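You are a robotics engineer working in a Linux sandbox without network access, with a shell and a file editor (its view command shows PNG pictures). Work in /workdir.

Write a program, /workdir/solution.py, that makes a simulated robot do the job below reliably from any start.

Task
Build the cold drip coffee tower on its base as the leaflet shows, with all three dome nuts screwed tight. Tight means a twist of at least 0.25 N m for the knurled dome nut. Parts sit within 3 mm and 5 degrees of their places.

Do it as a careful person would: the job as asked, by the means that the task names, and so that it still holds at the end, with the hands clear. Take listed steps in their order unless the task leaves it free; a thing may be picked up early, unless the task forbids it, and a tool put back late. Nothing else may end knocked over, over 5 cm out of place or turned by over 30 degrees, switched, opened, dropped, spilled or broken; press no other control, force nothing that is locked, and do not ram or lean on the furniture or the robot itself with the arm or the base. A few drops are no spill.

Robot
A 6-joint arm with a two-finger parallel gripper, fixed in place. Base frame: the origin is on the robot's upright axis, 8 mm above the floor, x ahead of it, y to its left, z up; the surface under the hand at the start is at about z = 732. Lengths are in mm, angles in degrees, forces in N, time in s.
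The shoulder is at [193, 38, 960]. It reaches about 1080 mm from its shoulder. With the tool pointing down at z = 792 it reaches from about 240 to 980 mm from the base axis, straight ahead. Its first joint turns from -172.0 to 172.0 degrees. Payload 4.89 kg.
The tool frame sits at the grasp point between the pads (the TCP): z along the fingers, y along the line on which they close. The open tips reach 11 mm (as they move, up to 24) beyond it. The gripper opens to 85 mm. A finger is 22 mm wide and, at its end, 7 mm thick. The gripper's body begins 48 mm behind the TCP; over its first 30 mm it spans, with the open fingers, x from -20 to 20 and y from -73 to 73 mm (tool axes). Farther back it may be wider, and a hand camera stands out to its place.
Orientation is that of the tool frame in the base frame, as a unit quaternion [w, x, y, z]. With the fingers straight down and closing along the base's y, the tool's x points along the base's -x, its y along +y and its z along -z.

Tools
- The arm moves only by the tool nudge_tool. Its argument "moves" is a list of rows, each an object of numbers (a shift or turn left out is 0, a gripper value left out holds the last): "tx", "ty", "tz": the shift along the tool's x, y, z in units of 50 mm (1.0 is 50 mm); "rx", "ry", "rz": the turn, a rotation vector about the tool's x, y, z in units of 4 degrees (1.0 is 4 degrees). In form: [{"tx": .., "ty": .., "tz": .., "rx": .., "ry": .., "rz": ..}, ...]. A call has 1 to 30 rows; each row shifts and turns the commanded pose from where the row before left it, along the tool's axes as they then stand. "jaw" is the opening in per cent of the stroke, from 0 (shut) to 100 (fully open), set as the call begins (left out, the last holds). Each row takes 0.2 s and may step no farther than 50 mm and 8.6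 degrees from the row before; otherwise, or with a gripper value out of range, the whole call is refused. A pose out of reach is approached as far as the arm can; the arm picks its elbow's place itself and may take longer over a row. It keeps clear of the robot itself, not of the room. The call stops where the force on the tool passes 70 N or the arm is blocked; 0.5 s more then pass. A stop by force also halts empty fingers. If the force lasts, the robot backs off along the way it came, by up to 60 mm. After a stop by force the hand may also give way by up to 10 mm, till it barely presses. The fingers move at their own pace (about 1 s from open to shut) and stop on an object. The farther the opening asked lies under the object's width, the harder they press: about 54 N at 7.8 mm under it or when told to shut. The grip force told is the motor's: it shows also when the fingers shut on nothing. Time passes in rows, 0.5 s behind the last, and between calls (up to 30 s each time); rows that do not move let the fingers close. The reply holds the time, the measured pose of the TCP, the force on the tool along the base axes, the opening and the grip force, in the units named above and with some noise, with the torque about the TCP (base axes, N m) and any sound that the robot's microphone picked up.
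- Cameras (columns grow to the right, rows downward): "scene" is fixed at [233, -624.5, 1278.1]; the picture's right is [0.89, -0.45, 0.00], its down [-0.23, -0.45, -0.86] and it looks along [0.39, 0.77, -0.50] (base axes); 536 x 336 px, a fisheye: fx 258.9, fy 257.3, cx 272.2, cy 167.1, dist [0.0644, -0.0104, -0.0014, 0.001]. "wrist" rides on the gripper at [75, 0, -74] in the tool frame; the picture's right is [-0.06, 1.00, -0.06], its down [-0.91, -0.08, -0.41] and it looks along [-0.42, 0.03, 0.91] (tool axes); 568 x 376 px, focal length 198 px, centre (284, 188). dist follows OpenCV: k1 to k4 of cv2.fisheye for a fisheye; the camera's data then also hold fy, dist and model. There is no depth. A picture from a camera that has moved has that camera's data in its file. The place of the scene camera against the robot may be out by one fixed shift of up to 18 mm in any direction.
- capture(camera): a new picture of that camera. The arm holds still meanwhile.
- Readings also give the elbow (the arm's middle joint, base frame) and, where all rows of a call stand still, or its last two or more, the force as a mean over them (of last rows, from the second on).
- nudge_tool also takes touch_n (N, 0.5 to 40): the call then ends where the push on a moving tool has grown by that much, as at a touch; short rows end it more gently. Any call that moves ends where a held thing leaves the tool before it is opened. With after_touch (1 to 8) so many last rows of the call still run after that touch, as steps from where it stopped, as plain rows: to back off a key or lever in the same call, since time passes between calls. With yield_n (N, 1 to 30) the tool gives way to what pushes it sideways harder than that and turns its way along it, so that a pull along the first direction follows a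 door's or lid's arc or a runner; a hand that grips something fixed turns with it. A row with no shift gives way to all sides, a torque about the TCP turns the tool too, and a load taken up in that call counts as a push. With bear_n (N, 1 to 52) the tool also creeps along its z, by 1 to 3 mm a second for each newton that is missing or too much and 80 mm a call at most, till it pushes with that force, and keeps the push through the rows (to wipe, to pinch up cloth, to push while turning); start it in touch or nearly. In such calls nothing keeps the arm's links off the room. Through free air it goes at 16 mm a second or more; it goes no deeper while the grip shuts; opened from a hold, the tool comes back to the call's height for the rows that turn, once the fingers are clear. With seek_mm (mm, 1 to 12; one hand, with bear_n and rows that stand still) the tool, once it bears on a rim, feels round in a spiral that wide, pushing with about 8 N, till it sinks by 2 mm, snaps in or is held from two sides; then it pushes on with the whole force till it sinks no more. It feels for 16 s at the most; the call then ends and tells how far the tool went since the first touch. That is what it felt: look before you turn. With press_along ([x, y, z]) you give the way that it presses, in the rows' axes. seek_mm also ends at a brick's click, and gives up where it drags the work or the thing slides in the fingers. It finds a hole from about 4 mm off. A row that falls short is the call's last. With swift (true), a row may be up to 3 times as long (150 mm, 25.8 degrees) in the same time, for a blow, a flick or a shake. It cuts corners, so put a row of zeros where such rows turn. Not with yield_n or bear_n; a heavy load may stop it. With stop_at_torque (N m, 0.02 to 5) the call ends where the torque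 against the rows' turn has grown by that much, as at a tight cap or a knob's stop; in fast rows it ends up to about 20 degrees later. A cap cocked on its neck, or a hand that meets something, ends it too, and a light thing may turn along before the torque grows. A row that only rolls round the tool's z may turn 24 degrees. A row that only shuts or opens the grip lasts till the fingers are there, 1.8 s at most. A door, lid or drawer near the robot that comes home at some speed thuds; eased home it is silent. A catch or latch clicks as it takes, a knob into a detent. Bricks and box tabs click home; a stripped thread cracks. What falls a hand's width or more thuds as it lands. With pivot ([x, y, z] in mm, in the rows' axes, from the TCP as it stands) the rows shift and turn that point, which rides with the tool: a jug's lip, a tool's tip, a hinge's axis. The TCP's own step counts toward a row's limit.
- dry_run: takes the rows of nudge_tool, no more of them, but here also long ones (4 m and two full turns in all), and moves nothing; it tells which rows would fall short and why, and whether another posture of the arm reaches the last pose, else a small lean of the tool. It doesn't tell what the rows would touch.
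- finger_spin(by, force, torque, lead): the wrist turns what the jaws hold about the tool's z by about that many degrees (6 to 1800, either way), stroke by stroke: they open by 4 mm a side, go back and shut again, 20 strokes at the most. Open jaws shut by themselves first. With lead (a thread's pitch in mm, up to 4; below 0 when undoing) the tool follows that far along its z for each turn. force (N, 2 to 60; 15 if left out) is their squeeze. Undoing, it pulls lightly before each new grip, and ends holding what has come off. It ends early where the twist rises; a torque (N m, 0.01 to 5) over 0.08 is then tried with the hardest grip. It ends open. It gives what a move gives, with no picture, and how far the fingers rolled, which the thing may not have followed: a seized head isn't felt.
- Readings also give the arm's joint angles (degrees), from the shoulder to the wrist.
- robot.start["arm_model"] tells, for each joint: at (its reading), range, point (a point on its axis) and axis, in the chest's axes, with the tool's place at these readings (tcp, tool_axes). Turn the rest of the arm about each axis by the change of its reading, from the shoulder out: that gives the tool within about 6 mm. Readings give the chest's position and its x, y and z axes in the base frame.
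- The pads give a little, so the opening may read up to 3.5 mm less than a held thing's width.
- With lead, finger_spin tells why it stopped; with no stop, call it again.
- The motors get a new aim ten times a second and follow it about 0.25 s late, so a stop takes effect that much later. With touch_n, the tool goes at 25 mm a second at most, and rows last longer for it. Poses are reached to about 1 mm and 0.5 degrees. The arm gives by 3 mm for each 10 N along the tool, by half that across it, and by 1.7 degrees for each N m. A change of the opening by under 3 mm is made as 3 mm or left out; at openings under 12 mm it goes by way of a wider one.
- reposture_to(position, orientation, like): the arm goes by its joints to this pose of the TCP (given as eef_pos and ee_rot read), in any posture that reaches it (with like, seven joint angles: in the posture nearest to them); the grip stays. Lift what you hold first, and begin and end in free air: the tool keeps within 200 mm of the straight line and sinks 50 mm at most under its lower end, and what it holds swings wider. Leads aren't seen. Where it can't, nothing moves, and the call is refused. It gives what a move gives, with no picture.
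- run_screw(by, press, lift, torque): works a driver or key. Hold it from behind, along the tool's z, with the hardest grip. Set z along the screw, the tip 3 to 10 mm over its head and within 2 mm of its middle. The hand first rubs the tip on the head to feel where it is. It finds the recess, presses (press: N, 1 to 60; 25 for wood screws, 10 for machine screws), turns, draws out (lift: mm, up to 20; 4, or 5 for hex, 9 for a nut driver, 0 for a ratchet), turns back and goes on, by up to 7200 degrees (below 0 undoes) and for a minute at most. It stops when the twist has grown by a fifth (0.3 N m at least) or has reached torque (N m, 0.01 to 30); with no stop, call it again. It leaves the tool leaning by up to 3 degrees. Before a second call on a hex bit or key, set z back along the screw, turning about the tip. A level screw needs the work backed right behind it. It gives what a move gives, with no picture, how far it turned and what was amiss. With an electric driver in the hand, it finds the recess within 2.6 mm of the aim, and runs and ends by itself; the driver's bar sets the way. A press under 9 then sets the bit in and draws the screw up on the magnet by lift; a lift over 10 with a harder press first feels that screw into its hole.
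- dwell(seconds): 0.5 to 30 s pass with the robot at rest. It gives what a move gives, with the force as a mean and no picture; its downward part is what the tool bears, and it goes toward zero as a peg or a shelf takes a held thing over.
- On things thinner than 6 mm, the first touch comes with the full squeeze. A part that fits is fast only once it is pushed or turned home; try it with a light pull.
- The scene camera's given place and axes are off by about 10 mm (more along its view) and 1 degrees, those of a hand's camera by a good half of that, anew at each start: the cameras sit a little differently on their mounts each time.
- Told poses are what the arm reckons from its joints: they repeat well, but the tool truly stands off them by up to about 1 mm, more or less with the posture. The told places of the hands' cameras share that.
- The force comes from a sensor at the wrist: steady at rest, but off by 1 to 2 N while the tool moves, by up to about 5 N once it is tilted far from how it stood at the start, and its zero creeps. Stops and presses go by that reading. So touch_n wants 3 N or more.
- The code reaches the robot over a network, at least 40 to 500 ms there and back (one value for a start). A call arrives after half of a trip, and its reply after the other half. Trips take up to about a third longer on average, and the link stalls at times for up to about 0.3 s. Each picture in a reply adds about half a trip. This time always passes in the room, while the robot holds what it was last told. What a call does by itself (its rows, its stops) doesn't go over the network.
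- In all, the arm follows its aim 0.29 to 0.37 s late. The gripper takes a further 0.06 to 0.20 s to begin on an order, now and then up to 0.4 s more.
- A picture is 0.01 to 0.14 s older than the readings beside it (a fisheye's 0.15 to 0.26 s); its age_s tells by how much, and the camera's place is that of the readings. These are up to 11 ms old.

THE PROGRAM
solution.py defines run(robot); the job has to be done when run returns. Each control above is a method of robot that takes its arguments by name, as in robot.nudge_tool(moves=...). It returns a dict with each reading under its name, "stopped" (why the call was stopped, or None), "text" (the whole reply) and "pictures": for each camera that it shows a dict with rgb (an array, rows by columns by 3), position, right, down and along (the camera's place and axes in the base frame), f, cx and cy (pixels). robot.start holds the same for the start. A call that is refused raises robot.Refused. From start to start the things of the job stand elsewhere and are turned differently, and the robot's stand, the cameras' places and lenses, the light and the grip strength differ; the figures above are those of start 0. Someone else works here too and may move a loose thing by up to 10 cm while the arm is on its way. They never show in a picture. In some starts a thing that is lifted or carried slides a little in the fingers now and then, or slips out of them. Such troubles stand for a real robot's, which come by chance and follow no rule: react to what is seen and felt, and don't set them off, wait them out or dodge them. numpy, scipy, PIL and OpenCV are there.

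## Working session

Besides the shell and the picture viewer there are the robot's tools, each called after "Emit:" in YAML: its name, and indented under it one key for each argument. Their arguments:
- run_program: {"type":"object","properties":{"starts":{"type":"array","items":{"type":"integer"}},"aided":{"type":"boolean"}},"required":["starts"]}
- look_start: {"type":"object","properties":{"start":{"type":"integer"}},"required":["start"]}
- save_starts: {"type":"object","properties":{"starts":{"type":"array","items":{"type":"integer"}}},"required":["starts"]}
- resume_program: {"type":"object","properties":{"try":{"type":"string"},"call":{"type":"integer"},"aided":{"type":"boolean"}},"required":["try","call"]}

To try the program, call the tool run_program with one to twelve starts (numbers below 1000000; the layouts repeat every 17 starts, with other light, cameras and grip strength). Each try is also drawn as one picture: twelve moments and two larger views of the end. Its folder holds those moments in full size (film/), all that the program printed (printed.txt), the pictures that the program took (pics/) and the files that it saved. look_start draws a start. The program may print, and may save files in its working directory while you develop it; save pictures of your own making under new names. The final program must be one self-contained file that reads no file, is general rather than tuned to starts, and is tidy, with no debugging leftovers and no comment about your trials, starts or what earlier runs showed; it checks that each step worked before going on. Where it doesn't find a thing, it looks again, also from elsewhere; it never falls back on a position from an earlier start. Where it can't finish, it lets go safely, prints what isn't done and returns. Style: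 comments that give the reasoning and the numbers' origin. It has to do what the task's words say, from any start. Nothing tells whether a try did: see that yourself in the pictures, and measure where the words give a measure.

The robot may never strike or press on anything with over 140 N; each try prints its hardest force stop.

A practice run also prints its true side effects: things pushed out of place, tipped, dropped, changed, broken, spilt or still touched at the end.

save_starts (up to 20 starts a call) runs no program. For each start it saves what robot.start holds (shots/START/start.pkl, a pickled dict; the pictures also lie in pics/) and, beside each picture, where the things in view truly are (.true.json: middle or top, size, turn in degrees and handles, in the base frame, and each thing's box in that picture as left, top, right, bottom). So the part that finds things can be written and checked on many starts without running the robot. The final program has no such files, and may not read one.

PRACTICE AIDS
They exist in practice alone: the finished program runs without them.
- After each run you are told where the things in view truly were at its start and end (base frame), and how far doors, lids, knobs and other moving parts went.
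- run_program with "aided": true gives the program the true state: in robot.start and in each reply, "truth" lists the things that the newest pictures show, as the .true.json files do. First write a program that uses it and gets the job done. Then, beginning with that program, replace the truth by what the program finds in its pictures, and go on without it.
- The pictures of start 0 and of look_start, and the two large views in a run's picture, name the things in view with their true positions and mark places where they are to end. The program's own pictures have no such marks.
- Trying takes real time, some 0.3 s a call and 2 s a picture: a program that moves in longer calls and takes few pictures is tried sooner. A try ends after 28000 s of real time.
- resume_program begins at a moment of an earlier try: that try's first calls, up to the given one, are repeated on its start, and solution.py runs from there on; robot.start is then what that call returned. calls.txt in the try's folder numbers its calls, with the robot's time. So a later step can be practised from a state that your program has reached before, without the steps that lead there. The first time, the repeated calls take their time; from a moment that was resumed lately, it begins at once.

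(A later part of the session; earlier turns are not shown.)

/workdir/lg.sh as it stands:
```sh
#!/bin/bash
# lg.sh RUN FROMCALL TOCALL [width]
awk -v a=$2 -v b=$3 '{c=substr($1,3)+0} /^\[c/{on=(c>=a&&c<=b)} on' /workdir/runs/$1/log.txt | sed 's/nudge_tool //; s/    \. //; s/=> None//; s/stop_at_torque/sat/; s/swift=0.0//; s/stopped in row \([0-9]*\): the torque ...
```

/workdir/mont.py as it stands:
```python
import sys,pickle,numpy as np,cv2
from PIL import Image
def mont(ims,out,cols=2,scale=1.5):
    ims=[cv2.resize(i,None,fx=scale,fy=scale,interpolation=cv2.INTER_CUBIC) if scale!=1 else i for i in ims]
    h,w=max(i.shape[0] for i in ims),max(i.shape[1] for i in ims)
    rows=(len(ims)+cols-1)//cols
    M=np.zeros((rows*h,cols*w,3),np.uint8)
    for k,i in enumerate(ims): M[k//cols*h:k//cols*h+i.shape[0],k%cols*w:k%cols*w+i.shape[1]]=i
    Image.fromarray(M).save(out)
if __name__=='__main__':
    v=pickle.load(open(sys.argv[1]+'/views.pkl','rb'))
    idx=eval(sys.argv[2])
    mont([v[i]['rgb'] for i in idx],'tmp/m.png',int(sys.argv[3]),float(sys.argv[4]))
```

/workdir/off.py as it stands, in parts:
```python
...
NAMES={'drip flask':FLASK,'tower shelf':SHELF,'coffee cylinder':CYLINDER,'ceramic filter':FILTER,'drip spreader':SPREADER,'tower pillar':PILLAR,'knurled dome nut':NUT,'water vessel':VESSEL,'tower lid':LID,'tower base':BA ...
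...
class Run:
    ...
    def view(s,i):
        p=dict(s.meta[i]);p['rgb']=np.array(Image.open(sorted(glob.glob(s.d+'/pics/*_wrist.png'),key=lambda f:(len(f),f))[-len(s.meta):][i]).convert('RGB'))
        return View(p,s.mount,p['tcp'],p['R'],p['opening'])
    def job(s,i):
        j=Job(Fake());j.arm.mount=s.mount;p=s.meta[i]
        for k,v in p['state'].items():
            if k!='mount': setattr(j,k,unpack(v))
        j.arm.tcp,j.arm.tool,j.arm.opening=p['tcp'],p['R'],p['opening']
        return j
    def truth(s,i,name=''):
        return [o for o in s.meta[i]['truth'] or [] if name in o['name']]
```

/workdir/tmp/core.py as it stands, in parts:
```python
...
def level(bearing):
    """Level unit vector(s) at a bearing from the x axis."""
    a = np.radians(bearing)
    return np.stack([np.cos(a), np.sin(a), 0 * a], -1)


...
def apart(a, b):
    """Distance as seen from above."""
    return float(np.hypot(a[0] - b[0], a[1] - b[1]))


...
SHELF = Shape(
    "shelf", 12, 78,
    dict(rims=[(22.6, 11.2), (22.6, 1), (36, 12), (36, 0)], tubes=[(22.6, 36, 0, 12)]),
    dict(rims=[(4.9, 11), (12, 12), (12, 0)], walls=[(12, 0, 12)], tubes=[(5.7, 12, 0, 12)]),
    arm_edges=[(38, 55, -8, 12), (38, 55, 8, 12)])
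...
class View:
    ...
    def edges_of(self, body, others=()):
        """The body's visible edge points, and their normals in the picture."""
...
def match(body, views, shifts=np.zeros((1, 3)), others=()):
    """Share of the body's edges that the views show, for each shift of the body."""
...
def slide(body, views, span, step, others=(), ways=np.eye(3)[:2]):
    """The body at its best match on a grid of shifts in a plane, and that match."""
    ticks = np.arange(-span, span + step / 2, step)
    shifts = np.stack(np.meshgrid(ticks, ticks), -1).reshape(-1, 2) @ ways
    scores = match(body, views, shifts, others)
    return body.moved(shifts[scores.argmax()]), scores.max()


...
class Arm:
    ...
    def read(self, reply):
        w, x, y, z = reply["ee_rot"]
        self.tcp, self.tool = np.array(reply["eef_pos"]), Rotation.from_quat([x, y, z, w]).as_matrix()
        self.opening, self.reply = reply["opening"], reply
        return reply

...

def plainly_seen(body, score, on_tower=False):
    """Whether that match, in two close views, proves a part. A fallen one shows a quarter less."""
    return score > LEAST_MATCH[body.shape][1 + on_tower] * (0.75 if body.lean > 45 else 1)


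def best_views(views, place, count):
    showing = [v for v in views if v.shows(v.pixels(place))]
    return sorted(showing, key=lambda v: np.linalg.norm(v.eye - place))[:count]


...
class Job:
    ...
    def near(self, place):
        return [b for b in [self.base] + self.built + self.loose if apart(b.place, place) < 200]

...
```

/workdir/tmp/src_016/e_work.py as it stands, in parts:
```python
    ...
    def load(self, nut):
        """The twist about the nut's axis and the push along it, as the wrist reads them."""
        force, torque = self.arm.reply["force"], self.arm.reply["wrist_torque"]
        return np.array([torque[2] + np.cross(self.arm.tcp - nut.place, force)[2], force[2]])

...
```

```bash
cd /workdir && cat > t34.py <<'E'
import glob,re,pickle,sys,collections
N='flask shelf cyl filter spreader pillar pillar pillar shelf2 nut nut nut vessel lid'.split()
res=collections.defaultdict(list)
for d in sorted(sum([glob.glob('runs/'+p+'*') for p in sys.argv[1:]],[])):
    try: L=open(d+'/log.txt').read().split('\n')
    except: continue
    on=None
    for l in L:
        if 'MARK put' in l: on=int(l.split()[-1]); out=[]; call=l.split()[0]
        if on is None: continue
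        if 'touch_n' in l:
            m=re.search(r'touch_n=(\S+) .*?-> \[(.*?)\] F \[(.*?)\]',l)
            out.append('%s%s'%(m[3].split(',')[2].strip(),'T' if 'stopped' in l else ''))
        if '] lower' in l: out.append('L'+l.split('=>')[1].strip())
        if '] put' in l or '!! put' in l:
            res[N[on]].append((d[5:]+call,out,'!!' in l)); on=None
for k,v in res.items():
    print('==',k,len(v))
    simple=[o for _,o,e in v if sum(x[0]=='L' for x in o)==1 and not e]
    print('  F before last:',sorted([float(o[-3].rstrip('T')) for o in simple if len(o)>2])[-8:],' L:',sorted(float(o[-1][1:]) for o in simple)[:2],sorted(float(o[-1][1:]) for o in simple)[-5:])
    for d,o,e in v:
        if sum(x[0]=='L' for x in o)>1: print('  ',d,'FAIL' if e else '',' '.join(x for x in o if x[0]=='L')[:150])
E
python3 t34.py 022 023 028 029 031
```

```text
== flask 46
  F before last: [0.2, 0.2, 0.3, 0.5, 0.5, 0.6, 0.7, 0.7]  L: [-0.64, -0.41] [0.34, 0.35, 0.38, 0.39, 0.55]
== shelf 49
  F before last: [0.7, 0.7, 0.7, 0.8, 0.9, 0.9, 1.0, 1.5]  L: [-0.45, -0.43] [0.69, 0.7, 0.76, 0.82, 0.94]
   023_start26[c80  L86.10 L0.36
   023_start27[c79  L77.42 L0.09
   023_start29[c79 FAIL L90.72 L90.54 L90.81 L90.76 L90.91 L90.50 L90.49 L90.78
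   023_start29[c167 FAIL L90.36 L90.29 L90.60 L90.66 L90.61 L90.67 L90.58 L90.49
   029_start29[c137  L75.07 L0.33
== cyl 47
  F before last: [0.2, 0.2, 0.2, 0.3, 0.3, 0.5, 0.7, 0.9]  L: [-0.98, -0.49] [0.31, 0.33, 0.4, 0.75, 0.81]
== filter 48
  F before last: [4.2, 4.5, 4.5, 4.9, 5.0, 5.1, 5.6, 6.4]  L: [-0.68, -0.61] [0.21, 0.25, 0.28, 0.39, 0.48]
   022_start28[c139  L51.73 L14.02 L10.86 L10.78 L9.69 L9.84 L9.09
   023_start24[c136  L11.68 L14.09 L6.59 L8.28 L8.04
   023_start32[c135  L55.18 L52.92 L51.46 L50.51 L50.15 L49.81 L0.34
   028_start28[c132  L51.49 L18.00 L14.15 L-0.34
   028_start32[c173  L54.79 L52.96 L51.48 L51.25 L50.35 L49.77 L49.02 L0.12
   031_start52[c134 FAIL L49.74 L49.50 L49.47 L49.29 L47.34 L46.29 L46.24 L46.24
   031_start52[c261 FAIL L49.75 L49.60 L49.68 L49.41 L49.51 L49.61 L49.55 L49.60
   031_start52[c354  L35.63 L34.66 L34.73 L34.93 L34.83
== spreader 45
  F before last: [0.5, 0.5, 0.5, 0.5, 0.6, 0.7, 0.8, 1.1]  L: [-1.08, -0.95] [0.2, 0.24, 0.27, 0.35, 0.54]
   023_start24[c179  L5.54 L-0.21
== pillar 130
  F before last: [0.9, 0.9, 1.0, 1.0, 1.3, 1.4, 1.6, 1.8]  L: [-2.65, -0.61] [0.53, 0.57, 0.72, 0.72, 0.77]
   022_start19[c194  L25.86 L18.59 L14.25 L9.05 L6.68 L-0.55
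   022_start19[c235  L13.59 L9.20 L-0.61
   023_start21[c185  L21.34 L19.47 L-0.15
   023_start28[c186  L70.18 L69.88 L70.84 L0.84
   023_start32[c213  L19.39 L0.23
   023_start33[c240  L56.51 L50.36 L1.13
   028_start21[c183  L69.80 L69.30 L0.04
   028_start21[c217  L38.09 L30.74 L-0.43
   028_start32[c255  L35.64 L34.86 L-0.01
   028_start32[c289  L10.45 L0.70
   028_start33[c184  L47.35 L41.86 L1.28
   028_start33[c216  L69.08 L-0.07
   029_start33[c182  L84.28 L59.88 L54.52 L-0.19
   029_start36[c191  L25.32 L0.29
   029_start40[c235  L17.85 L0.42
   031_start46[c183  L63.14 L63.08 L-0.28
   031_start49[c229  L11.72 L7.47 L-3.21
   031_start50[c401  L69.30 L0.61
   031_start51[c181  L48.39 L35.76 L-0.23
== shelf2 49
  F before last: [0.5, 0.5, 0.7, 0.8, 0.9, 1.1, 1.3, 1.5]  L: [-0.53, -0.3] [0.62, 0.64, 0.73, 0.74, 0.83]
   023_start21[c271  L8.99 L8.68 L0.31
   023_start32[c294  L8.62 L-1.09
   023_start34[c265  L8.67 L8.64 L0.57
   028_start27[c279  L7.80 L0.29
   031_start44[c271  L7.76 L-0.03
   031_start48[c363  L4.59 L11.75 L11.51 L10.70 L0.09
   031_start49[c315  L5.28 L0.30
   031_start50[c491  L6.24 L0.70
   031_start51[c271 FAIL L23.86 L24.14 L22.50 L23.55 L24.95 L24.75 L24.47 L23.70
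== nut 123
  F before last: [1.3, 1.4, 1.6, 2.0, 2.7, 2.7, 3.3, 3.9]  L: [0.94, 5.07] [9.98, 10.0, 10.08, 10.34, 10.42]
   023_start24[c319  L12.81 L6.47
   028_start20[c434  L13.20 L7.78
   028_start28[c459  L13.73 L7.61
   029_start41[c446  L13.71 L6.89
== vessel 35
  F before last: [-0.4, -0.3, 0.0, 0.0, 0.1, 0.2, 0.2, 1.5]  L: [-2.18, -1.98] [0.7, 0.77, 0.78, 0.98, 1.21]
== lid 36
  F before last: [0.4, 0.4, 0.5, 0.5, 0.7, 0.7, 1.0, 1.3]  L: [-2.42, -1.96] [0.79, 0.8, 0.9, 1.09, 1.2]
   023_start33[c867  L1.51 L1.41
```

```bash
cd /workdir && cat > t35.py <<'E'
# when were loose parts moved without being held?
import glob,pickle,sys,os,numpy as np
for d in sorted(sum([glob.glob('runs/'+p+'*') for p in sys.argv[1:]],[])):
    if not os.path.exists(d+'/meta.pkl'): continue
    M=pickle.load(open(d+'/meta.pkl','rb'))
    known={};out=[]
    bench=None
    for i,p in enumerate(M):
        for o in p['truth'] or []:
            if 'centre' not in o: continue
            if o['name']=='tower base': bench=o['foot_top_z'][0]; continue
            c=np.array(o['centre']);L=known.setdefault(o['name'],[])
            if all(np.linalg.norm(c-k)>12 for k in L):
                onb=bench is not None and abs(o['foot_top_z'][0]-bench)<2 and o['tilt']<3
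                if i>21 and onb and L:
                    k=min(L,key=lambda k:np.linalg.norm(c-k))
                    if abs(k[2]-c[2])<2 and np.linalg.norm(c-k)<110: out.append('p%d(built%d) %s by %.0f, tcp-old %.0f dz%.0f'%(i,len(p['state']['built']),o['name'],np.linalg.norm(c-k),np.hypot(*(p['tcp']-k)[:2]),p['tcp'][2]-k[2]))
                L.append(c)
    print(d[5:],out)
E
python3 t35.py 023 028 029 031 | cut -c1-250
```

```text
023_start20 []
023_start21 []
023_start23 []
023_start24 []
023_start26 []
023_start27 []
023_start28 ['p109(built9) knurled dome nut by 56, tcp-old 1 dz57']
023_start29 []
023_start31 []
023_start32 []
023_start33 ['p150(built10) tower lid by 16, tcp-old 423 dz293']
023_start34 []
028_start20 []
028_start21 ['p95(built8) tower shelf by 78, tcp-old 62 dz50', 'p119(built8) tower shelf by 24, tcp-old 864 dz301']
028_start27 []
028_start28 []
028_start29 ['p85(built4) drip spreader by 56, tcp-old 1 dz79', 'p110(built4) drip spreader by 53, tcp-old 1 dz79', 'p135(built4) drip spreader by 45, tcp-old 1 dz80']
028_start30 []
028_start32 ['p39(built2) coffee cylinder by 83, tcp-old 6 dz74']
028_start33 []
029_start21 ['p98(built6) knurled dome nut by 62, tcp-old 37 dz43']
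029_start29 []
029_start33 []
029_start36 []
029_start38 ['p30(built1) tower shelf by 77, tcp-old 15 dz50']
029_start39 []
029_start40 ['p92(built8) tower shelf by 59, tcp-old 99 dz50']
029_start41 ['p134(built12) water vessel by 52, tcp-old 1 dz79']
029_start42 []
029_start43 []
031_start37 ['p39(built2) water vessel by 66, tcp-old 73 dz82']
031_start39 ['p142(built13) tower lid by 57, tcp-old 1 dz58']
031_start44 ['p162(built13) tower lid by 98, tcp-old 1 dz59']
031_start45 []
031_start46 []
031_start47 []
031_start48 ['p30(built1) tower shelf by 92, tcp-old 15 dz51', 'p90(built5) tower pillar by 105, tcp-old 621 dz274']
031_start49 ['p30(built1) tower shelf by 68, tcp-old 18 dz51']
031_start50 ['p43(built2) tower lid by 34, tcp-old 94 dz79', 'p189(built8) tower shelf by 14, tcp-old 58 dz20', 'p207(built9) tower lid by 16, tcp-old 192 dz255']
031_start51 ['p128(built8) tower shelf by 84, tcp-old 18 dz52']
031_start52 ['p62(built3) water vessel by 59, tcp-old 62 dz67']
031_start53 []
```

```bash
cd /workdir && cat > t36.py <<'E'
from off import *
import re,collections
TN={v:k for k,v in NAMES.items()}
def there(r,i,b):
    best=1e9
    for k in range(max(i-1,0),i+1):
      for o in r.truth(k,TN[b.shape]):
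        if 'centre' not in o: continue
        c=np.r_[o['centre'][:2],o['foot_top_z'][0]]
        if b.shape is SHELF: c=c-16.5*b.scale*level(o['yaw']+90.)
        best=min(best,np.linalg.norm(c-b.place))
    return best
res=collections.defaultdict(list)
for d in sorted(sum([glob.glob('runs/'+p+'*') for p in sys.argv[2:]],[])):
    if not os.path.exists(d+'/meta.pkl'): continue
    r=Run(d[5:]);L=open(d+'/log.txt').read().split('\n')
    last=-5
    for l in L:
        m=re.match(r'\[c\d+ p(\d+) t\d+\] (!! )?locate',l)
        if not m: continue
        i=int(m[1])
        if i==last+1: continue
        last=i
        j=r.job(i);views=[r.view(i-1),r.view(i)]
        for b in j.first_found:
            if 30<apart(b.place,j.arm.tcp)<160:
                others=[o for o in j.near(b.place) if apart(o.place,b.place)>5]
                share=max(v.edges_of(b,others)[2] for v in views)
                sc=slide(b,views,2,1,others)[1]
                res[b.shape.name].append((there(r,i,b),share,sc,d[5:],i))
pickle.dump(dict(res),open(sys.argv[1],'wb'))
E
(python3 t36.py tmp/n1.pkl 031 &  python3 t36.py tmp/n2.pkl 029 028; wait); cat > t37.py <<'E'
import pickle,collections
res=collections.defaultdict(list)
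for f in('tmp/n1.pkl','tmp/n2.pkl'):
    for k,v in pickle.load(open(f,'rb')).items(): res[k]+=v
for k,v in res.items():
    print(k,len(v),'share<.5:',sum(x[1]<.5 for x in v))
    t=sorted((round(x[2],2),round(x[1],2),x[3][2:].replace('start',''),x[4]) for x in v if x[0]<3 and x[1]>.5)
    g=sorted((round(x[2],2),round(x[1],2),x[3][2:].replace('start',''),x[4]) for x in v if x[0]>15 and x[1]>.5)
    f=lambda L:' '.join('%.2f(%.1f %s p%d)'%x for x in L)
    print('   there',len(t),f(t[:4]),'med',t and t[len(t)//2][0]);print('   gone',len(g),f(g[-4:]),'med',g and g[len(g)//2][0])
E
python3 t37.py
```

```text
pillar 388 share<.5: 65
   there 150 0.58(1.0 1_48 p52) 0.59(1.0 1_44 p22) 0.61(1.0 9_29 p31) 0.62(0.8 1_44 p22) med 0.91
   gone 170 0.18(1.0 9_39 p189) 0.21(1.0 1_50 p77) 0.21(1.0 9_38 p146) 0.22(1.0 9_21 p173) med 0.05
coffee cylinder 101 share<.5: 17
   there 8 0.53(0.6 1_45 p22) 0.53(0.9 9_21 p45) 0.54(0.9 8_21 p22) 0.60(0.9 9_38 p22) med 0.63
   gone 76 0.12(0.6 1_49 p125) 0.12(0.9 8_20 p83) 0.12(1.0 9_29 p172) 0.12(1.0 1_39 p143) med 0.06
water vessel 146 share<.5: 16
   there 105 0.40(0.9 1_44 p56) 0.40(1.0 1_44 p74) 0.40(1.0 8_27 p74) 0.41(0.6 8_28 p59) med 0.54
   gone 24 0.11(0.9 1_52 p180) 0.14(0.8 1_52 p127) 0.15(0.9 1_52 p85) 0.17(0.8 1_52 p93) med 0.07
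ceramic filter 134 share<.5: 11
   there 22 0.74(0.5 1_48 p52) 0.74(1.0 8_33 p31) 0.75(1.0 9_33 p31) 0.77(1.0 9_43 p22) med 0.82
   gone 101 0.18(1.0 1_52 p201) 0.20(0.9 1_52 p93) 0.20(1.0 1_52 p180) 0.21(1.0 1_52 p159) med 0.05
flask 131 share<.5: 16
   there 0  med []
   gone 115 0.14(0.8 9_42 p181) 0.15(0.7 8_29 p298) 0.22(1.0 9_21 p22) 0.24(0.9 1_49 p170) med 0.06
shelf 124 share<.5: 6
   there 28 0.63(0.7 9_38 p52) 0.64(1.0 9_21 p22) 0.68(0.7 9_21 p115) 0.68(1.0 9_21 p22) med 0.77
   gone 90 0.12(0.9 1_46 p127) 0.12(0.9 9_29 p152) 0.13(0.6 1_51 p149) 0.13(0.8 9_40 p93) med 0.04
dome nut 356 share<.5: 23
   there 248 0.60(1.0 9_40 p31) 0.62(1.0 1_46 p94) 0.64(1.0 1_49 p22) 0.64(1.0 9_33 p65) med 0.82
   gone 83 0.10(1.0 9_41 p156) 0.11(0.9 1_39 p134) 0.13(1.0 1_45 p145) 0.43(1.0 8_21 p115) med 0.05
lid 137 share<.5: 3
   there 119 0.52(0.9 8_28 p31) 0.61(1.0 8_21 p56) 0.61(1.0 9_21 p79) 0.65(1.0 1_51 p160) med 0.81
   gone 11 0.11(1.0 1_50 p102) 0.11(1.0 1_50 p143) 0.11(1.0 1_50 p151) 0.15(1.0 1_50 p210) med 0.09
drip spreader 95 share<.5: 7
   there 36 0.63(1.0 1_51 p49) 0.64(1.0 9_40 p49) 0.67(0.6 9_33 p31) 0.68(0.6 8_33 p31) med 0.76
   gone 52 0.11(0.7 9_29 p92) 0.11(0.7 8_29 p164) 0.12(0.8 9_42 p143) 0.12(1.0 8_29 p277) med 0.05
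```

```bash
cd /workdir && cat > t38.py <<'E'
exec(open('t36.py').read().split('res=')[0])
res=collections.defaultdict(list)
kind=sys.argv[2]
for d in sorted(sum([glob.glob('runs/'+p+'*') for p in sys.argv[3:]],[])):
    if not os.path.exists(d+'/meta.pkl'): continue
    r=Run(d[5:]);L=open(d+'/log.txt').read().split('\n')
    n=0
    for l in L:
        m=re.match(r'\[c\d+ p(\d+) t\d+\] '+kind,l)
        if not m: continue
        i=int(m[1]);n+=1
        if kind=='on_tower' and n%2: continue
        if i+1>=len(r.meta): continue
        j=r.job(i+1);views=[r.view(k) for k in range(i-(1 if kind=='on_tower' else 16),i+1)]
        for b in j.first_found:
            others=[o for o in j.near(b.place) if apart(o.place,b.place)>5]
            near=best_views(views,b.middle,4)
            if not near: continue
            share=max(v.edges_of(b,others)[2] for v in near)
            sc=slide(b,near,2,1,others)[1]
            t=min(there(r,k,b) for k in range(i-len(views)+2,i+1))
            res[b.shape.name].append((t,share,sc,d[5:],i,np.linalg.norm(near[0].eye-b.middle),len(near)))
pickle.dump(dict(res),open(sys.argv[1],'wb'))
E
(python3 t38.py tmp/n1.pkl survey 031 &  python3 t38.py tmp/n2.pkl survey 029 028; wait); python3 t37.py; (python3 t38.py tmp/n1.pkl on_tower 031 &  python3 t38.py tmp/n2.pkl on_tower 029 028; wait); python3 t37.py
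```

```text
shelf 170 share<.5: 0
   there 86 0.40(1.0 9_29 p51) 0.62(1.0 1_44 p20) 0.62(1.0 8_27 p20) 0.62(1.0 9_41 p20) med 0.72
   gone 83 0.08(1.0 9_39 p229) 0.10(1.0 9_40 p110) 0.12(1.0 1_49 p48) 0.17(1.0 1_49 p158) med 0.05
pillar 255 share<.5: 0
   there 154 0.68(1.0 9_43 p20) 0.69(1.0 1_44 p20) 0.70(1.0 1_44 p20) 0.70(1.0 8_27 p20) med 0.88
   gone 101 0.15(1.0 1_50 p137) 0.15(1.0 1_51 p126) 0.16(1.0 1_50 p61) 0.22(0.9 8_29 p336) med 0.06
lid 85 share<.5: 0
   there 74 0.69(1.0 8_21 p259) 0.72(1.0 8_21 p217) 0.72(1.0 9_33 p20) 0.74(1.0 8_33 p20) med 0.84
   gone 6 0.07(1.0 1_50 p61) 0.07(1.0 1_50 p137) 0.07(1.0 1_50 p181) 0.07(1.0 9_42 p163) med 0.07
ceramic filter 85 share<.5: 0
   there 37 0.74(1.0 1_37 p20) 0.76(1.0 8_28 p20) 0.78(1.0 1_45 p20) 0.78(1.0 9_21 p39) med 0.83
   gone 48 0.12(1.0 1_52 p176) 0.12(1.0 1_52 p197) 0.17(1.0 1_52 p125) 0.21(1.0 1_52 p81) med 0.05
drip spreader 85 share<.5: 0
   there 42 0.63(1.0 1_37 p20) 0.68(1.0 8_29 p20) 0.68(1.0 9_29 p51) 0.69(1.0 1_46 p20) med 0.75
   gone 43 0.10(1.0 8_29 p315) 0.10(1.0 8_29 p336) 0.10(1.0 8_29 p357) 0.12(0.7 1_49 p158) med 0.06
coffee cylinder 85 share<.5: 0
   there 35 0.48(1.0 9_21 p39) 0.49(1.0 8_21 p20) 0.49(1.0 9_21 p20) 0.52(1.0 8_33 p20) med 0.62
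   gone 50 0.09(1.0 9_39 p141) 0.09(1.0 9_39 p229) 0.10(1.0 9_39 p163) 0.10(1.0 9_39 p207) med 0.06
dome nut 255 share<.5: 0
   there 193 0.63(1.0 1_37 p120) 0.66(1.0 1_37 p120) 0.68(1.0 9_21 p39) 0.69(1.0 1_37 p82) med 0.81
   gone 61 0.67(1.0 8_21 p135) 0.67(1.0 8_21 p238) 0.69(1.0 8_21 p189) 0.70(1.0 8_21 p280) med 0.07
water vessel 85 share<.5: 0
   there 69 0.39(1.0 1_48 p48) 0.40(1.0 1_48 p20) 0.40(1.0 1_48 p106) 0.40(1.0 8_21 p135) med 0.53
   gone 15 0.12(0.9 1_52 p155) 0.12(0.9 1_52 p176) 0.13(0.9 1_52 p197) 0.15(0.9 1_52 p81) med 0.08
flask 85 share<.5: 0
   there 29 0.20(1.0 1_44 p20) 0.22(1.0 8_21 p20) 0.26(1.0 9_38 p20) 0.26(1.0 9_42 p20) med 0.35
   gone 56 0.28(1.0 9_21 p147) 0.29(1.0 9_21 p20) 0.31(0.6 8_29 p294) 0.32(0.8 8_29 p315) med 0.06
shelf 390 share<.5: 14
   there 88 0.63(1.0 8_32 p38) 0.65(0.8 1_49 p84) 0.65(1.0 1_46 p38) 0.66(1.0 9_42 p38) med 0.72
   gone 287 0.14(1.0 8_32 p169) 0.15(1.0 1_48 p209) 0.17(0.6 8_27 p144) 0.19(0.8 1_49 p190) med 0.04
pillar 512 share<.5: 32
   there 150 0.57(1.0 1_44 p81) 0.58(1.0 9_36 p38) 0.62(1.0 9_40 p63) 0.66(1.0 1_50 p109) med 0.91
   gone 330 0.28(1.0 8_20 p121) 0.30(1.0 8_20 p99) 0.30(1.0 9_43 p81) 0.32(0.8 1_51 p169) med 0.05
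ceramic filter 179 share<.5: 4
   there 24 0.73(1.0 1_44 p38) 0.74(0.8 9_21 p61) 0.75(1.0 1_47 p38) 0.75(1.0 1_48 p59) med 0.8
   gone 151 0.13(1.0 9_40 p145) 0.14(0.6 1_52 p178) 0.14(0.8 9_39 p99) 0.19(1.0 1_52 p138) med 0.05
drip spreader 170 share<.5: 13
   there 26 0.50(0.7 1_46 p38) 0.56(1.0 1_48 p59) 0.60(1.0 8_29 p38) 0.61(0.6 1_52 p38) med 0.75
   gone 130 0.16(1.0 1_51 p191) 0.18(0.7 1_48 p185) 0.18(1.0 9_42 p110) 0.18(1.0 1_51 p169) med 0.05
coffee cylinder 182 share<.5: 9
   there 23 0.31(1.0 1_37 p38) 0.36(1.0 8_20 p38) 0.39(1.0 8_21 p38) 0.43(1.0 9_21 p61) med 0.52
   gone 150 0.16(0.8 1_37 p63) 0.18(1.0 8_20 p63) 0.19(1.0 8_20 p81) 0.23(0.7 9_40 p81) med 0.06
dome nut 534 share<.5: 10
   there 333 0.05(1.0 9_40 p121) 0.15(1.0 1_49 p190) 0.38(1.0 8_32 p158) 0.41(1.0 8_33 p115) med 0.8
   gone 185 0.65(1.0 8_21 p85) 0.69(1.0 8_21 p168) 0.71(1.0 8_21 p157) 0.73(1.0 8_21 p63) med 0.05
water vessel 180 share<.5: 8
   there 163 0.26(0.6 8_21 p157) 0.27(0.6 1_48 p185) 0.28(0.8 1_48 p84) 0.29(0.6 1_48 p198) med 0.46
   gone 9 0.10(0.9 1_52 p138) 0.11(0.9 1_52 p178) 0.14(0.5 1_49 p179) 0.16(1.0 1_37 p63) med 0.09
flask 191 share<.5: 17
   there 0  med []
   gone 174 0.27(0.6 9_21 p160) 0.27(1.0 9_21 p171) 0.29(0.7 9_21 p86) 0.31(1.0 9_21 p182) med 0.06
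lid 158 share<.5: 3
   there 145 0.49(1.0 1_49 p59) 0.50(0.6 8_29 p256) 0.62(1.0 9_43 p81) 0.63(1.0 8_21 p137) med 0.79
   gone 8 0.07(1.0 9_42 p165) 0.12(1.0 1_50 p208) 0.12(1.0 1_50 p219) 0.13(1.0 1_50 p230) med 0.07
```

```bash
cd /workdir && ./lg.sh 031_start51 255 300 200 | grep -v "MARK"; grep -n "Setback" runs/031_start51/log.txt runs/031_start44/log.txt runs/031_start49/log.txt | cut -c1-170
```

```text
[c255 p90 t504] moves=6 -> [845.4 -155.1 943.1] F [-1.4 0.7 -0.3] T [-0.05 -0.21 -0.06] o 28.8 0.0 
[c256 p90 t509] moves=17 -> [855.3 -158.3 973.3] F [0.0 0.0 0.0] T [-0.03 -0.01 -0.01] o 28.8 0.1 
[c258 p91 t512] moves=14 -> [843.3 -154.1 979.7] F [-1.2 0.8 -0.1] T [-0.05 -0.17 -0.08] o 28.8 0.1 
[c259 p92 t512] recheck_base => True base@[ 918.96 -146.05 731.28] lean0.1 yaw70.80 err[-1. -1.1 -0.7] tilt0 m0.64
[c259 p92 t512] seen? pillar@[ 854.37 -157.85 847.67] lean0.3 err[-0.6 -0.8 -1.3] tilt0 m0.56
[c259 p92 t512] on_tower => pillar@[ 854.37 -157.85 847.67] lean0.3 err[-0.6 -0.8 -1.3] tilt0 rel [-32.85 57.86 117.65] off [-0.61 0.37 -0.05]
[c259 p92 t512] add_part 
[c259 p92 t512] plan => (37.32 grip(h-30 t45 w23.7) 32.80) 
[c260 p92 t515] moves=2 jaw=46.68 -> [843.2 -154.1 979.7] F [-1.1 0.5 0.0] T [-0.01 -0.14 -0.06] o 40.0 0.1 
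[c261 p92 t520] moves=21 -> [975.5 48.3 786.6] F [0.0 0.1 0.4] T [-0.03 -0.01 0.0] o 40.0 0.1 
[c263 p93 t526] moves=22 -> [1089.9 63.4 790.1] F [-1.7 1.2 -0.2] T [-0.06 -0.22 -0.07] o 40.0 0.1 
[c264 p94 t526] seen? shelf@[1116.87 56.8 730.75] lean0.0 yaw7.47 err[-0.2 -0.3 -1.3] tilt0 m0.78
[c264 p94 t526] locate => shelf@[1116.87 56.8 730.75] lean0.0 yaw7.47 err[-0.2 -0.3 -1.3] tilt0 
[c265 p94 t528] moves=5 -> [1069.2 112.9 774.1] F [-1.6 1.6 -0.3] T [-0.1 -0.22 -0.11] o 40.0 0.1 
[c266 p94 t530] moves=5 touch_n=5.0 -> [1069.3 112.8 757.2] F [-1.3 2.1 -0.5] T [-0.14 -0.2 -0.16] o 40.0 0.0 
[c267 p95 t530] seen? shelf@[1118.52 55.42 730.75] lean0.0 yaw7.41 err[ 1.5 -1.7 -1.2] tilt0 m1.04
[c267 p95 t530] locate => shelf@[1118.52 55.42 730.75] lean0.0 yaw7.41 err[ 1.5 -1.7 -1.2] tilt0 
[c268 p95 t532] moves=2 jaw=0.0 -> [1069.3 112.8 757.2] F [-1.1 1.9 -0.1] T [-0.12 -0.16 -0.17] o 23.6 70.8 
[c270 p96 t534] moves=8 -> [1069.3 113.1 787.0] F [-1.8 1.9 -0.6] T [-0.1 -0.23 -0.14] o 23.6 70.8 
[c271 p97 t534] check_hold shelf@[1119.75 57.59 755.38] lean6.1 yaw10.80 err[ 0. -2.1 -0.6] tilt3 m0.94 intool [-28.5 -22.1 73. ]
[c271 p97 t534] take => True grip(h-30 t45 w23.7)
[c272 p97 t540] moves=23 -> [844.1 -164.7 983.4] F [-2.3 0.6 -1.2] T [-0.01 -0.31 -0.21] o 23.6 70.2 
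[c273 p98 t540] check_hold shelf@[ 919.13 -146.15 957.86] lean0.1 yaw70.83 err[ 1.1 -0.3 2.9] tilt4 m0.83 intool [-28.5 -22.1 73. ]
[c273 p98 t540] recheck_base => True base@[ 919.13 -145.84 731.4 ] lean0.0 yaw70.47 err[-0.9 -0.8 -0.6] tilt0 m0.75
[c274 p98 t542] moves=3 -> [843.6 -163.6 968.1] F [-2.4 -0.3 -1.0] T [0.07 -0.32 -0.11] o 23.6 70.5 
[c275 p99 t542] check_hold shelf@[ 918.63 -145.05 942.56] lean0.1 yaw70.83 err[ 1.6 -0.2 3.6] tilt4 m0.84 intool [-28.5 -22.1 73. ]
[c275 p99 t542] recheck_base => True base@[ 918.86 -145.81 731.38] lean0.0 yaw70.35 err[-1.1 -0.8 -0.6] tilt0 m0.73
[c276 p99 t544] moves=3 -> [844.1 -164.3 961.9] F [-2.4 -0.2 -0.8] T [0.05 -0.28 -0.13] o 23.6 70.6 
[c277 p99 t546] moves=9 touch_n=5.0 -> [844.4 -163.8 956.6] F [-1.8 0.7 -0.3] T [0.03 -0.38 -0.2] o 23.6 70.7 TOUCH 9
[c277 p99 t546] lower => 23.86 
[c278 p99 t548] moves=4 -> [844.5 -163.8 966.6] F [-2.3 0.2 -1.4] T [0.05 -0.35 -0.19] o 23.6 70.0 
[c279 p100 t548] check_hold shelf@[ 919.86 -146.03 941.47] lean0.4 yaw70.24 err[ 1.8 -0.1 3.5] tilt4 m0.84 intool [-28.5 -22.1 73. ]
[c279 p100 t548] recheck_base => True base@[ 918.61 -145.94 731.31] lean0.0 yaw70.33 err[-1.4 -0.9 -0.7] tilt0 m0.74
[c280 p100 t549] moves=3 -> [843.1 -164.1 962.0] F [-2.2 -0.2 -1.4] T [0.08 -0.34 -0.12] o 23.6 70.6 
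[c281 p100 t552] moves=9 touch_n=5.0 -> [844.1 -164.3 956.8] F [-1.2 0.2 -0.3] T [0.02 -0.3 -0.16] o 23.6 71.3 TOUCH 9
[c281 p100 t552] lower => 24.14 
[c282 p100 t553] moves=4 -> [844.3 -164.3 966.7] F [-2.4 0.0 -1.5] T [0.06 -0.34 -0.18] o 23.6 70.9 
[c283 p101 t553] check_hold shelf@[ 919.61 -146.33 941.56] lean0.4 yaw70.28 err[ 1.6 -0.4 3.6] tilt4 m0.84 intool [-28.5 -22.1 73. ]
[c283 p101 t553] recheck_base => True base@[ 918.73 -146.04 731.25] lean0.0 yaw70.37 err[-1.3 -1. -0.8] tilt0 m0.74
[c284 p101 t555] moves=3 -> [844.8 -163.4 962.1] F [-2.3 0.0 -1.2] T [0.04 -0.33 -0.16] o 23.6 70.7 
[c285 p101 t558] moves=9 touch_n=5.0 -> [845.7 -164.5 955.1] F [-2.4 -0.3 -1.2] T [0.06 -0.34 -0.14] o 23.6 71.0 TOUCH 9
[c285 p101 t558] lower => 22.50 
[c286 p101 t559] moves=4 -> [845.7 -164.2 965.5] F [-2.2 0.3 -1.3] T [0.04 -0.33 -0.19] o 23.6 70.7 
[c287 p102 t559] check_hold shelf@[ 921.35 -146.2 940.05] lean1.3 yaw70.60 err[ 2.3 -0.3 3.1] tilt4 m0.85 intool [-28.7 -22. 73.4]
[c287 p102 t559] recheck_base => True base@[ 918.79 -145.73 731.21] lean0.0 yaw70.39 err[-1.2 -0.7 -0.8] tilt0 m0.75
[c288 p102 t561] moves=3 -> [843.8 -163.1 962.9] F [-1.8 -0.1 -1.1] T [0.04 -0.26 -0.13] o 23.6 70.6 
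[c289 p102 t563] moves=9 touch_n=5.0 -> [844.5 -163.8 956.5] F [-1.5 -1.1 0.0] T [0.06 -0.35 -0.13] o 23.6 70.3 TOUCH 9
[c289 p102 t563] lower => 23.55 
[c290 p102 t565] moves=4 -> [844.6 -163.9 966.6] F [-2.4 0.1 -1.7] T [0.06 -0.38 -0.17] o 23.6 70.4 
[c291 p103 t565] check_hold shelf@[ 920.29 -146.2 941.04] lean0.4 yaw70.05 err[ 2.2 -0. 4. ] tilt5 m0.82 intool [-28.7 -22. 73.4]
[c291 p103 t565] recheck_base => True base@[ 918.64 -145.93 731.31] lean0.0 yaw70.33 err[-1.4 -0.9 -0.7] tilt0 m0.73
[c292 p103 t566] moves=3 -> [842.6 -163.5 962.5] F [-2.3 0.0 -1.6] T [0.08 -0.35 -0.16] o 23.6 70.4 
[c293 p103 t568] moves=3 -> [841.8 -162.6 962.3] F [-2.6 -0.3 -1.6] T [0.09 -0.36 -0.15] o 23.6 71.2 
[c294 p103 t569] moves=3 -> [842.9 -163.3 962.4] F [-2.5 -0.8 -1.7] T [0.16 -0.38 -0.09] o 23.6 70.9 
[c295 p103 t570] moves=3 -> [843.0 -163.1 962.4] F [-2.4 -0.4 -1.7] T [0.11 -0.37 -0.12] o 23.6 70.6 
[c296 p103 t573] moves=9 touch_n=5.0 -> [842.9 -163.1 958.0] F [-2.1 -0.3 -0.5] T [0.09 -0.33 -0.12] o 23.6 71.2 TOUCH 8
[c296 p103 t573] lower => 24.95 
[c297 p103 t574] moves=4 -> [843.0 -163.0 967.6] F [-2.5 0.1 -1.7] T [0.08 -0.37 -0.18] o 23.6 70.7 
[c298 p104 t574] check_hold shelf@[ 918.39 -144.61 941.64] lean0.2 yaw70.59 err[ 2.4 -0.7 3.6] tilt5 m0.83 intool [-28.7 -22. 73.4]
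[c298 p104 t574] recheck_base => True base@[ 918.57 -145.82 731.31] lean0.0 yaw70.36 err[-1.4 -0.8 -0.7] tilt0 m0.74
[c299 p104 t576] moves=3 -> [842.3 -164.1 963.0] F [-2.0 0.3 -1.2] T [0.01 -0.28 -0.17] o 23.6 70.3 
[c300 p104 t578] moves=9 touch_n=5.0 -> [842.0 -164.0 957.8] F [-1.8 0.3 0.1] T [0.02 -0.3 -0.17] o 23.6 70.7 TOUCH 9
[c300 p104 t578] lower => 24.75 
runs/031_start51/log.txt:416:[c310 p106 t592] !! put Setback: the shelf does not go in
runs/031_start51/log.txt:417:[c310 p106 t592] !! add_part Setback: the shelf does not go in
runs/031_start51/log.txt:467:[c362 p128 t710] !! locate Setback: the shelf is not where it was seen
runs/031_start51/log.txt:468:[c362 p128 t710] !! take Setback: the shelf is not where it was seen
runs/031_start51/log.txt:469:[c362 p128 t710] !! add_part Setback: the shelf is not where it was seen
runs/031_start44/log.txt:629:[c493 p131 t1070] !! screw_down Setback: the fingers have lost the nut
runs/031_start44/log.txt:630:[c493 p131 t1070] !! add_part Setback: the fingers have lost the nut
runs/031_start44/log.txt:736:[c589 p163 t1277] !! locate Setback: the lid is not where it was seen
runs/031_start44/log.txt:737:[c589 p163 t1277] !! take Setback: the lid is not where it was seen
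runs/031_start44/log.txt:738:[c589 p163 t1277] !! add_part Setback: the lid is not where it was seen
runs/031_start49/log.txt:83:[c73 p31 t163] !! locate Setback: the shelf is not where it was seen
runs/031_start49/log.txt:84:[c73 p31 t163] !! take Setback: the shelf is not where it was seen
runs/031_start49/log.txt:85:[c73 p31 t163] !! add_part Setback: the shelf is not where it was seen
runs/031_start49/log.txt:535:[c418 p141 t908] !! add_part Setback: the dome nut can't be brought to the tower
```

```bash
cd /workdir && ./lg.sh 031_start44 462 496 170 | grep -v "MARK\|recheck"; echo; ./lg.sh 031_start49 335 420 170 | grep -v "moves=\|MARK\|seen?"
```

```text
[c462 p129 t974] moves=2 jaw=38.54 -> [796.2 54.4 956.3] F [2.3 -0.5 1.5] T [0.06 0.32 0.04] o 32.4 0.1 
[c463 p129 t975] moves=5 -> [795.8 54.3 985.6] F [2.5 -1.1 -0.1] T [0.17 0.34 0.0] o 32.4 0.0 
[c464 p129 t979] moves=13 -> [796.0 54.2 999.5] F [1.3 -0.1 1.6] T [0.01 0.17 0.01] o 32.4 0.2 
[c466 p130 t982] moves=13 -> [796.0 54.2 999.3] F [2.3 -0.6 0.9] T [0.09 0.32 0.01] o 32.4 0.0 
[c467 p131 t982] seen? dome nut@[795.25 54.48 930.44] lean0.1 err[ 0.2 -0.5 1.4] tilt0 m0.70
[c467 p131 t982] on_tower => dome nut@[795.25 54.48 930.44] lean0.1 err[ 0.2 -0.5 1.4] tilt0 rel [-33.75 57.28 198.77] off [-0.71 -0.16 8.65]
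[c468 p131 t986] moves=2 jaw=37.94 -> [796.0 54.2 999.2] F [1.9 -0.3 0.8] T [0.04 0.27 0.01] o 32.4 0.0 
[c469 p131 t991] moves=22 -> [796.1 53.8 983.3] F [1.8 1.0 0.9] T [-0.15 0.26 0.03] o 32.4 0.0 
[c470 p131 t993] moves=6 touch_n=5.0 -> [796.1 53.8 959.3] F [1.6 0.1 0.4] T [0.0 0.21 0.04] o 32.4 0.1 
[c471 p131 t995] moves=2 jaw=16.14 -> [796.3 53.8 958.0] F [2.3 0.0 1.1] T [-0.01 0.27 0.03] o 24.1 52.3 
[c472 p131 t999] moves=15 swift=1.0 sat=0.12 -> [795.3 55.7 957.2] F [2.0 2.9 0.8] T [-0.28 0.25 0.04] o 24.1 52.5 
[c473 p131 t1003] moves=16 swift=1.0 jaw=37.94 -> [795.1 54.8 957.5] F [1.5 -0.2 1.6] T [0.02 0.21 0.02] o 32.8 0.1 
[c474 p131 t1005] moves=2 jaw=16.44 -> [795.0 54.8 957.6] F [1.7 -0.3 1.3] T [-0.06 0.3 0.01] o 23.0 48.6 
[c475 p131 t1009] moves=15 swift=1.0 sat=0.12 -> [795.1 56.0 956.5] F [2.5 2.3 3.0] T [0.01 0.29 0.04] o 23.0 48.8 
[c476 p131 t1013] moves=16 swift=1.0 jaw=37.94 -> [795.5 54.8 956.0] F [2.0 -0.2 0.8] T [0.03 0.29 0.01] o 32.0 0.0 
[c477 p131 t1015] moves=2 jaw=16.25 -> [795.6 54.9 956.2] F [2.5 0.0 1.1] T [0.15 0.25 0.01] o 23.0 47.0 
[c478 p131 t1018] moves=15 swift=1.0 sat=0.12 -> [794.9 55.7 955.0] F [2.4 3.3 0.9] T [-0.08 0.31 0.03] o 23.0 47.1 
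[c479 p131 t1023] moves=16 swift=1.0 jaw=37.94 -> [794.8 54.9 955.7] F [1.8 -0.2 0.9] T [0.04 0.23 0.01] o 32.4 0.0 
[c480 p131 t1025] moves=2 jaw=15.83 -> [794.7 54.7 955.8] F [1.0 -0.7 1.2] T [-0.01 0.2 0.02] o 24.1 54.4 
[c481 p131 t1028] moves=15 swift=1.0 sat=0.12 -> [794.8 56.6 955.0] F [1.5 4.7 2.8] T [-0.21 0.23 0.02] o 24.1 53.9 
[c482 p131 t1033] moves=16 swift=1.0 jaw=37.94 -> [795.0 54.6 954.4] F [1.5 1.1 0.6] T [-0.15 0.21 0.01] o 32.4 0.2 
[c483 p131 t1034] moves=2 jaw=16.41 -> [795.3 55.0 954.5] F [2.6 3.1 1.1] T [-0.15 0.11 0.02] o 23.0 48.7 
[c484 p131 t1038] moves=15 swift=1.0 sat=0.12 -> [794.7 56.0 954.0] F [-0.8 4.3 2.8] T [0.05 0.22 0.0] o 23.0 48.2 
[c485 p131 t1043] moves=16 swift=1.0 jaw=37.94 -> [794.8 54.4 953.4] F [0.8 -0.2 1.0] T [0.02 0.1 0.01] o 32.0 0.0 
[c486 p131 t1045] moves=2 jaw=16.23 -> [794.6 54.1 953.5] F [0.5 -1.7 1.1] T [-0.02 0.22 0.01] o 23.8 48.5 
[c487 p131 t1049] moves=15 swift=1.0 sat=0.12 -> [794.1 58.0 953.5] F [-0.6 7.7 4.5] T [0.12 0.5 0.01] o 23.8 48.0 
[c488 p131 t1054] moves=16 swift=1.0 jaw=37.94 -> [794.8 54.9 952.0] F [1.6 0.0 1.6] T [0.01 0.21 0.02] o 32.4 0.0 
[c489 p131 t1056] moves=2 jaw=16.02 -> [794.7 54.6 952.1] F [0.7 -1.9 1.5] T [0.01 0.21 0.01] o 23.8 51.8 
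[c490 p131 t1062] moves=15 swift=1.0 sat=0.12 -> [793.5 57.5 953.2] F [-4.7 5.5 5.6] T [0.43 0.55 -0.01] o 23.0 51.5 
[c491 p131 t1063] moves=2 -> [793.7 57.3 953.3] F [-2.3 5.9 2.5] T [0.42 0.62 -0.02] o 23.0 50.9 
[c492 p131 t1068] moves=16 swift=1.0 jaw=37.94 -> [795.4 54.5 952.2] F [1.9 -0.4 0.8] T [0.07 0.26 0.02] o 32.0 0.0 
[c493 p131 t1070] moves=2 jaw=16.26 -> [795.4 54.6 952.2] F [2.0 -0.2 0.5] T [0.03 0.28 0.01] o 14.0 0.1 
[c493 p131 t1070] !! screw_down Setback: the fingers have lost the nut
[c493 p131 t1070] !! add_part Setback: the fingers have lost the nut
[c494 p131 t1072] moves=8 -> [794.3 54.6 1012.7] F [2.0 -0.2 0.9] T [0.03 0.28 0.0] o 14.0 0.0 
[c494 p131 t1072] back_off 
[c495 p131 t1079] moves=29 -> [489.6 -256.1 1041.5] F [1.6 0.4 1.2] T [-0.04 0.23 0.02] o 14.0 0.0 

[c337 p125 t674] locate => water vessel@[ 829.19 -258.74 737.01] lean0.0 err[0.2 0.3 0. ] tilt0 
[c340 p126 t678] locate => water vessel@[ 829.14 -258.65 736.73] lean0.0 err[ 0.1 0.3 -0.3] tilt0 
[c346 p128 t686] check_hold water vessel@[ 829.58 -259.15 766.31] lean0.1 err[-0.4 -0.1 0.3] tilt0 m0.56 intool [-0.6 -0. 63.8]
[c346 p128 t686] take => True grip(h-19 t0 w62.6)
[c349 p129 t695] check_hold water vessel@[906.81 179.45 761.91] lean0.1 err[-0.2 0.4 0.9] tilt0 m0.49 intool [-0.6 -0. 63.8]
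[c352 p129 t702] lower => 0.16 
[c358 p131 t711] identify => ((0.52 water vessel@[906.81 179.19 736.77] lean0.0 err[-0.2 0.2 -0.2] tilt0)) 
[c358 p131 t711] set_down 
[c358 p131 t711] set_aside (water vessel@[ 829.94 -258.74 737.05] lean0.0 err[ -77.1 -437.7 0. ] tilt0 (39)) 
[c358 p131 t711] plan_tow => (0 grip(h44 t45 w19.4) (39)) 
[c370 p133 t759] recheck_base => True base@[ 915.17 -152.17 737.14] lean0.0 yaw-11.47 err[ 0.2 -0.2 0.1] tilt0 m0.70
[c370 p133 t759] tow 
[c370 p133 t759] plan_tow => (0 grip(h29 t45 w19.4) (33)) 
[c382 p135 t798] recheck_base => True base@[ 899.88 -164.28 737.26] lean0.0 yaw-20.10 err[-0.1 0.7 0.3] tilt0 m0.72
[c382 p135 t798] tow 
[c382 p135 t798] plan_tow => (0 grip(h20 t45 w19.4) (24)) 
[c394 p137 t834] recheck_base => True base@[ 887.56 -173.43 737.12] lean0.0 yaw-25.96 err[-0.4 -0.4 0.1] tilt0 m0.71
[c394 p137 t834] tow 
[c394 p137 t834] plan_tow => (0 grip(h14 t45 w19.4) (21)) 
[c406 p139 t871] recheck_base => True base@[ 883.2 -176.6 737.14] lean0.0 yaw-28.00 err[0.2 0.4 0.1] tilt0 m0.70
[c406 p139 t871] tow 
[c406 p139 t871] plan_tow => (0 grip(h12 t45 w19.4) (21)) 
[c418 p141 t908] recheck_base => True base@[ 870.68 -184.73 737.09] lean0.0 yaw-32.44 err[-0.3 0.3 0.1] tilt0 m0.71
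[c418 p141 t908] tow 
[c418 p141 t908] !! add_part Setback: the dome nut can't be brought to the tower
[c419 p141 t912] back_off 
```

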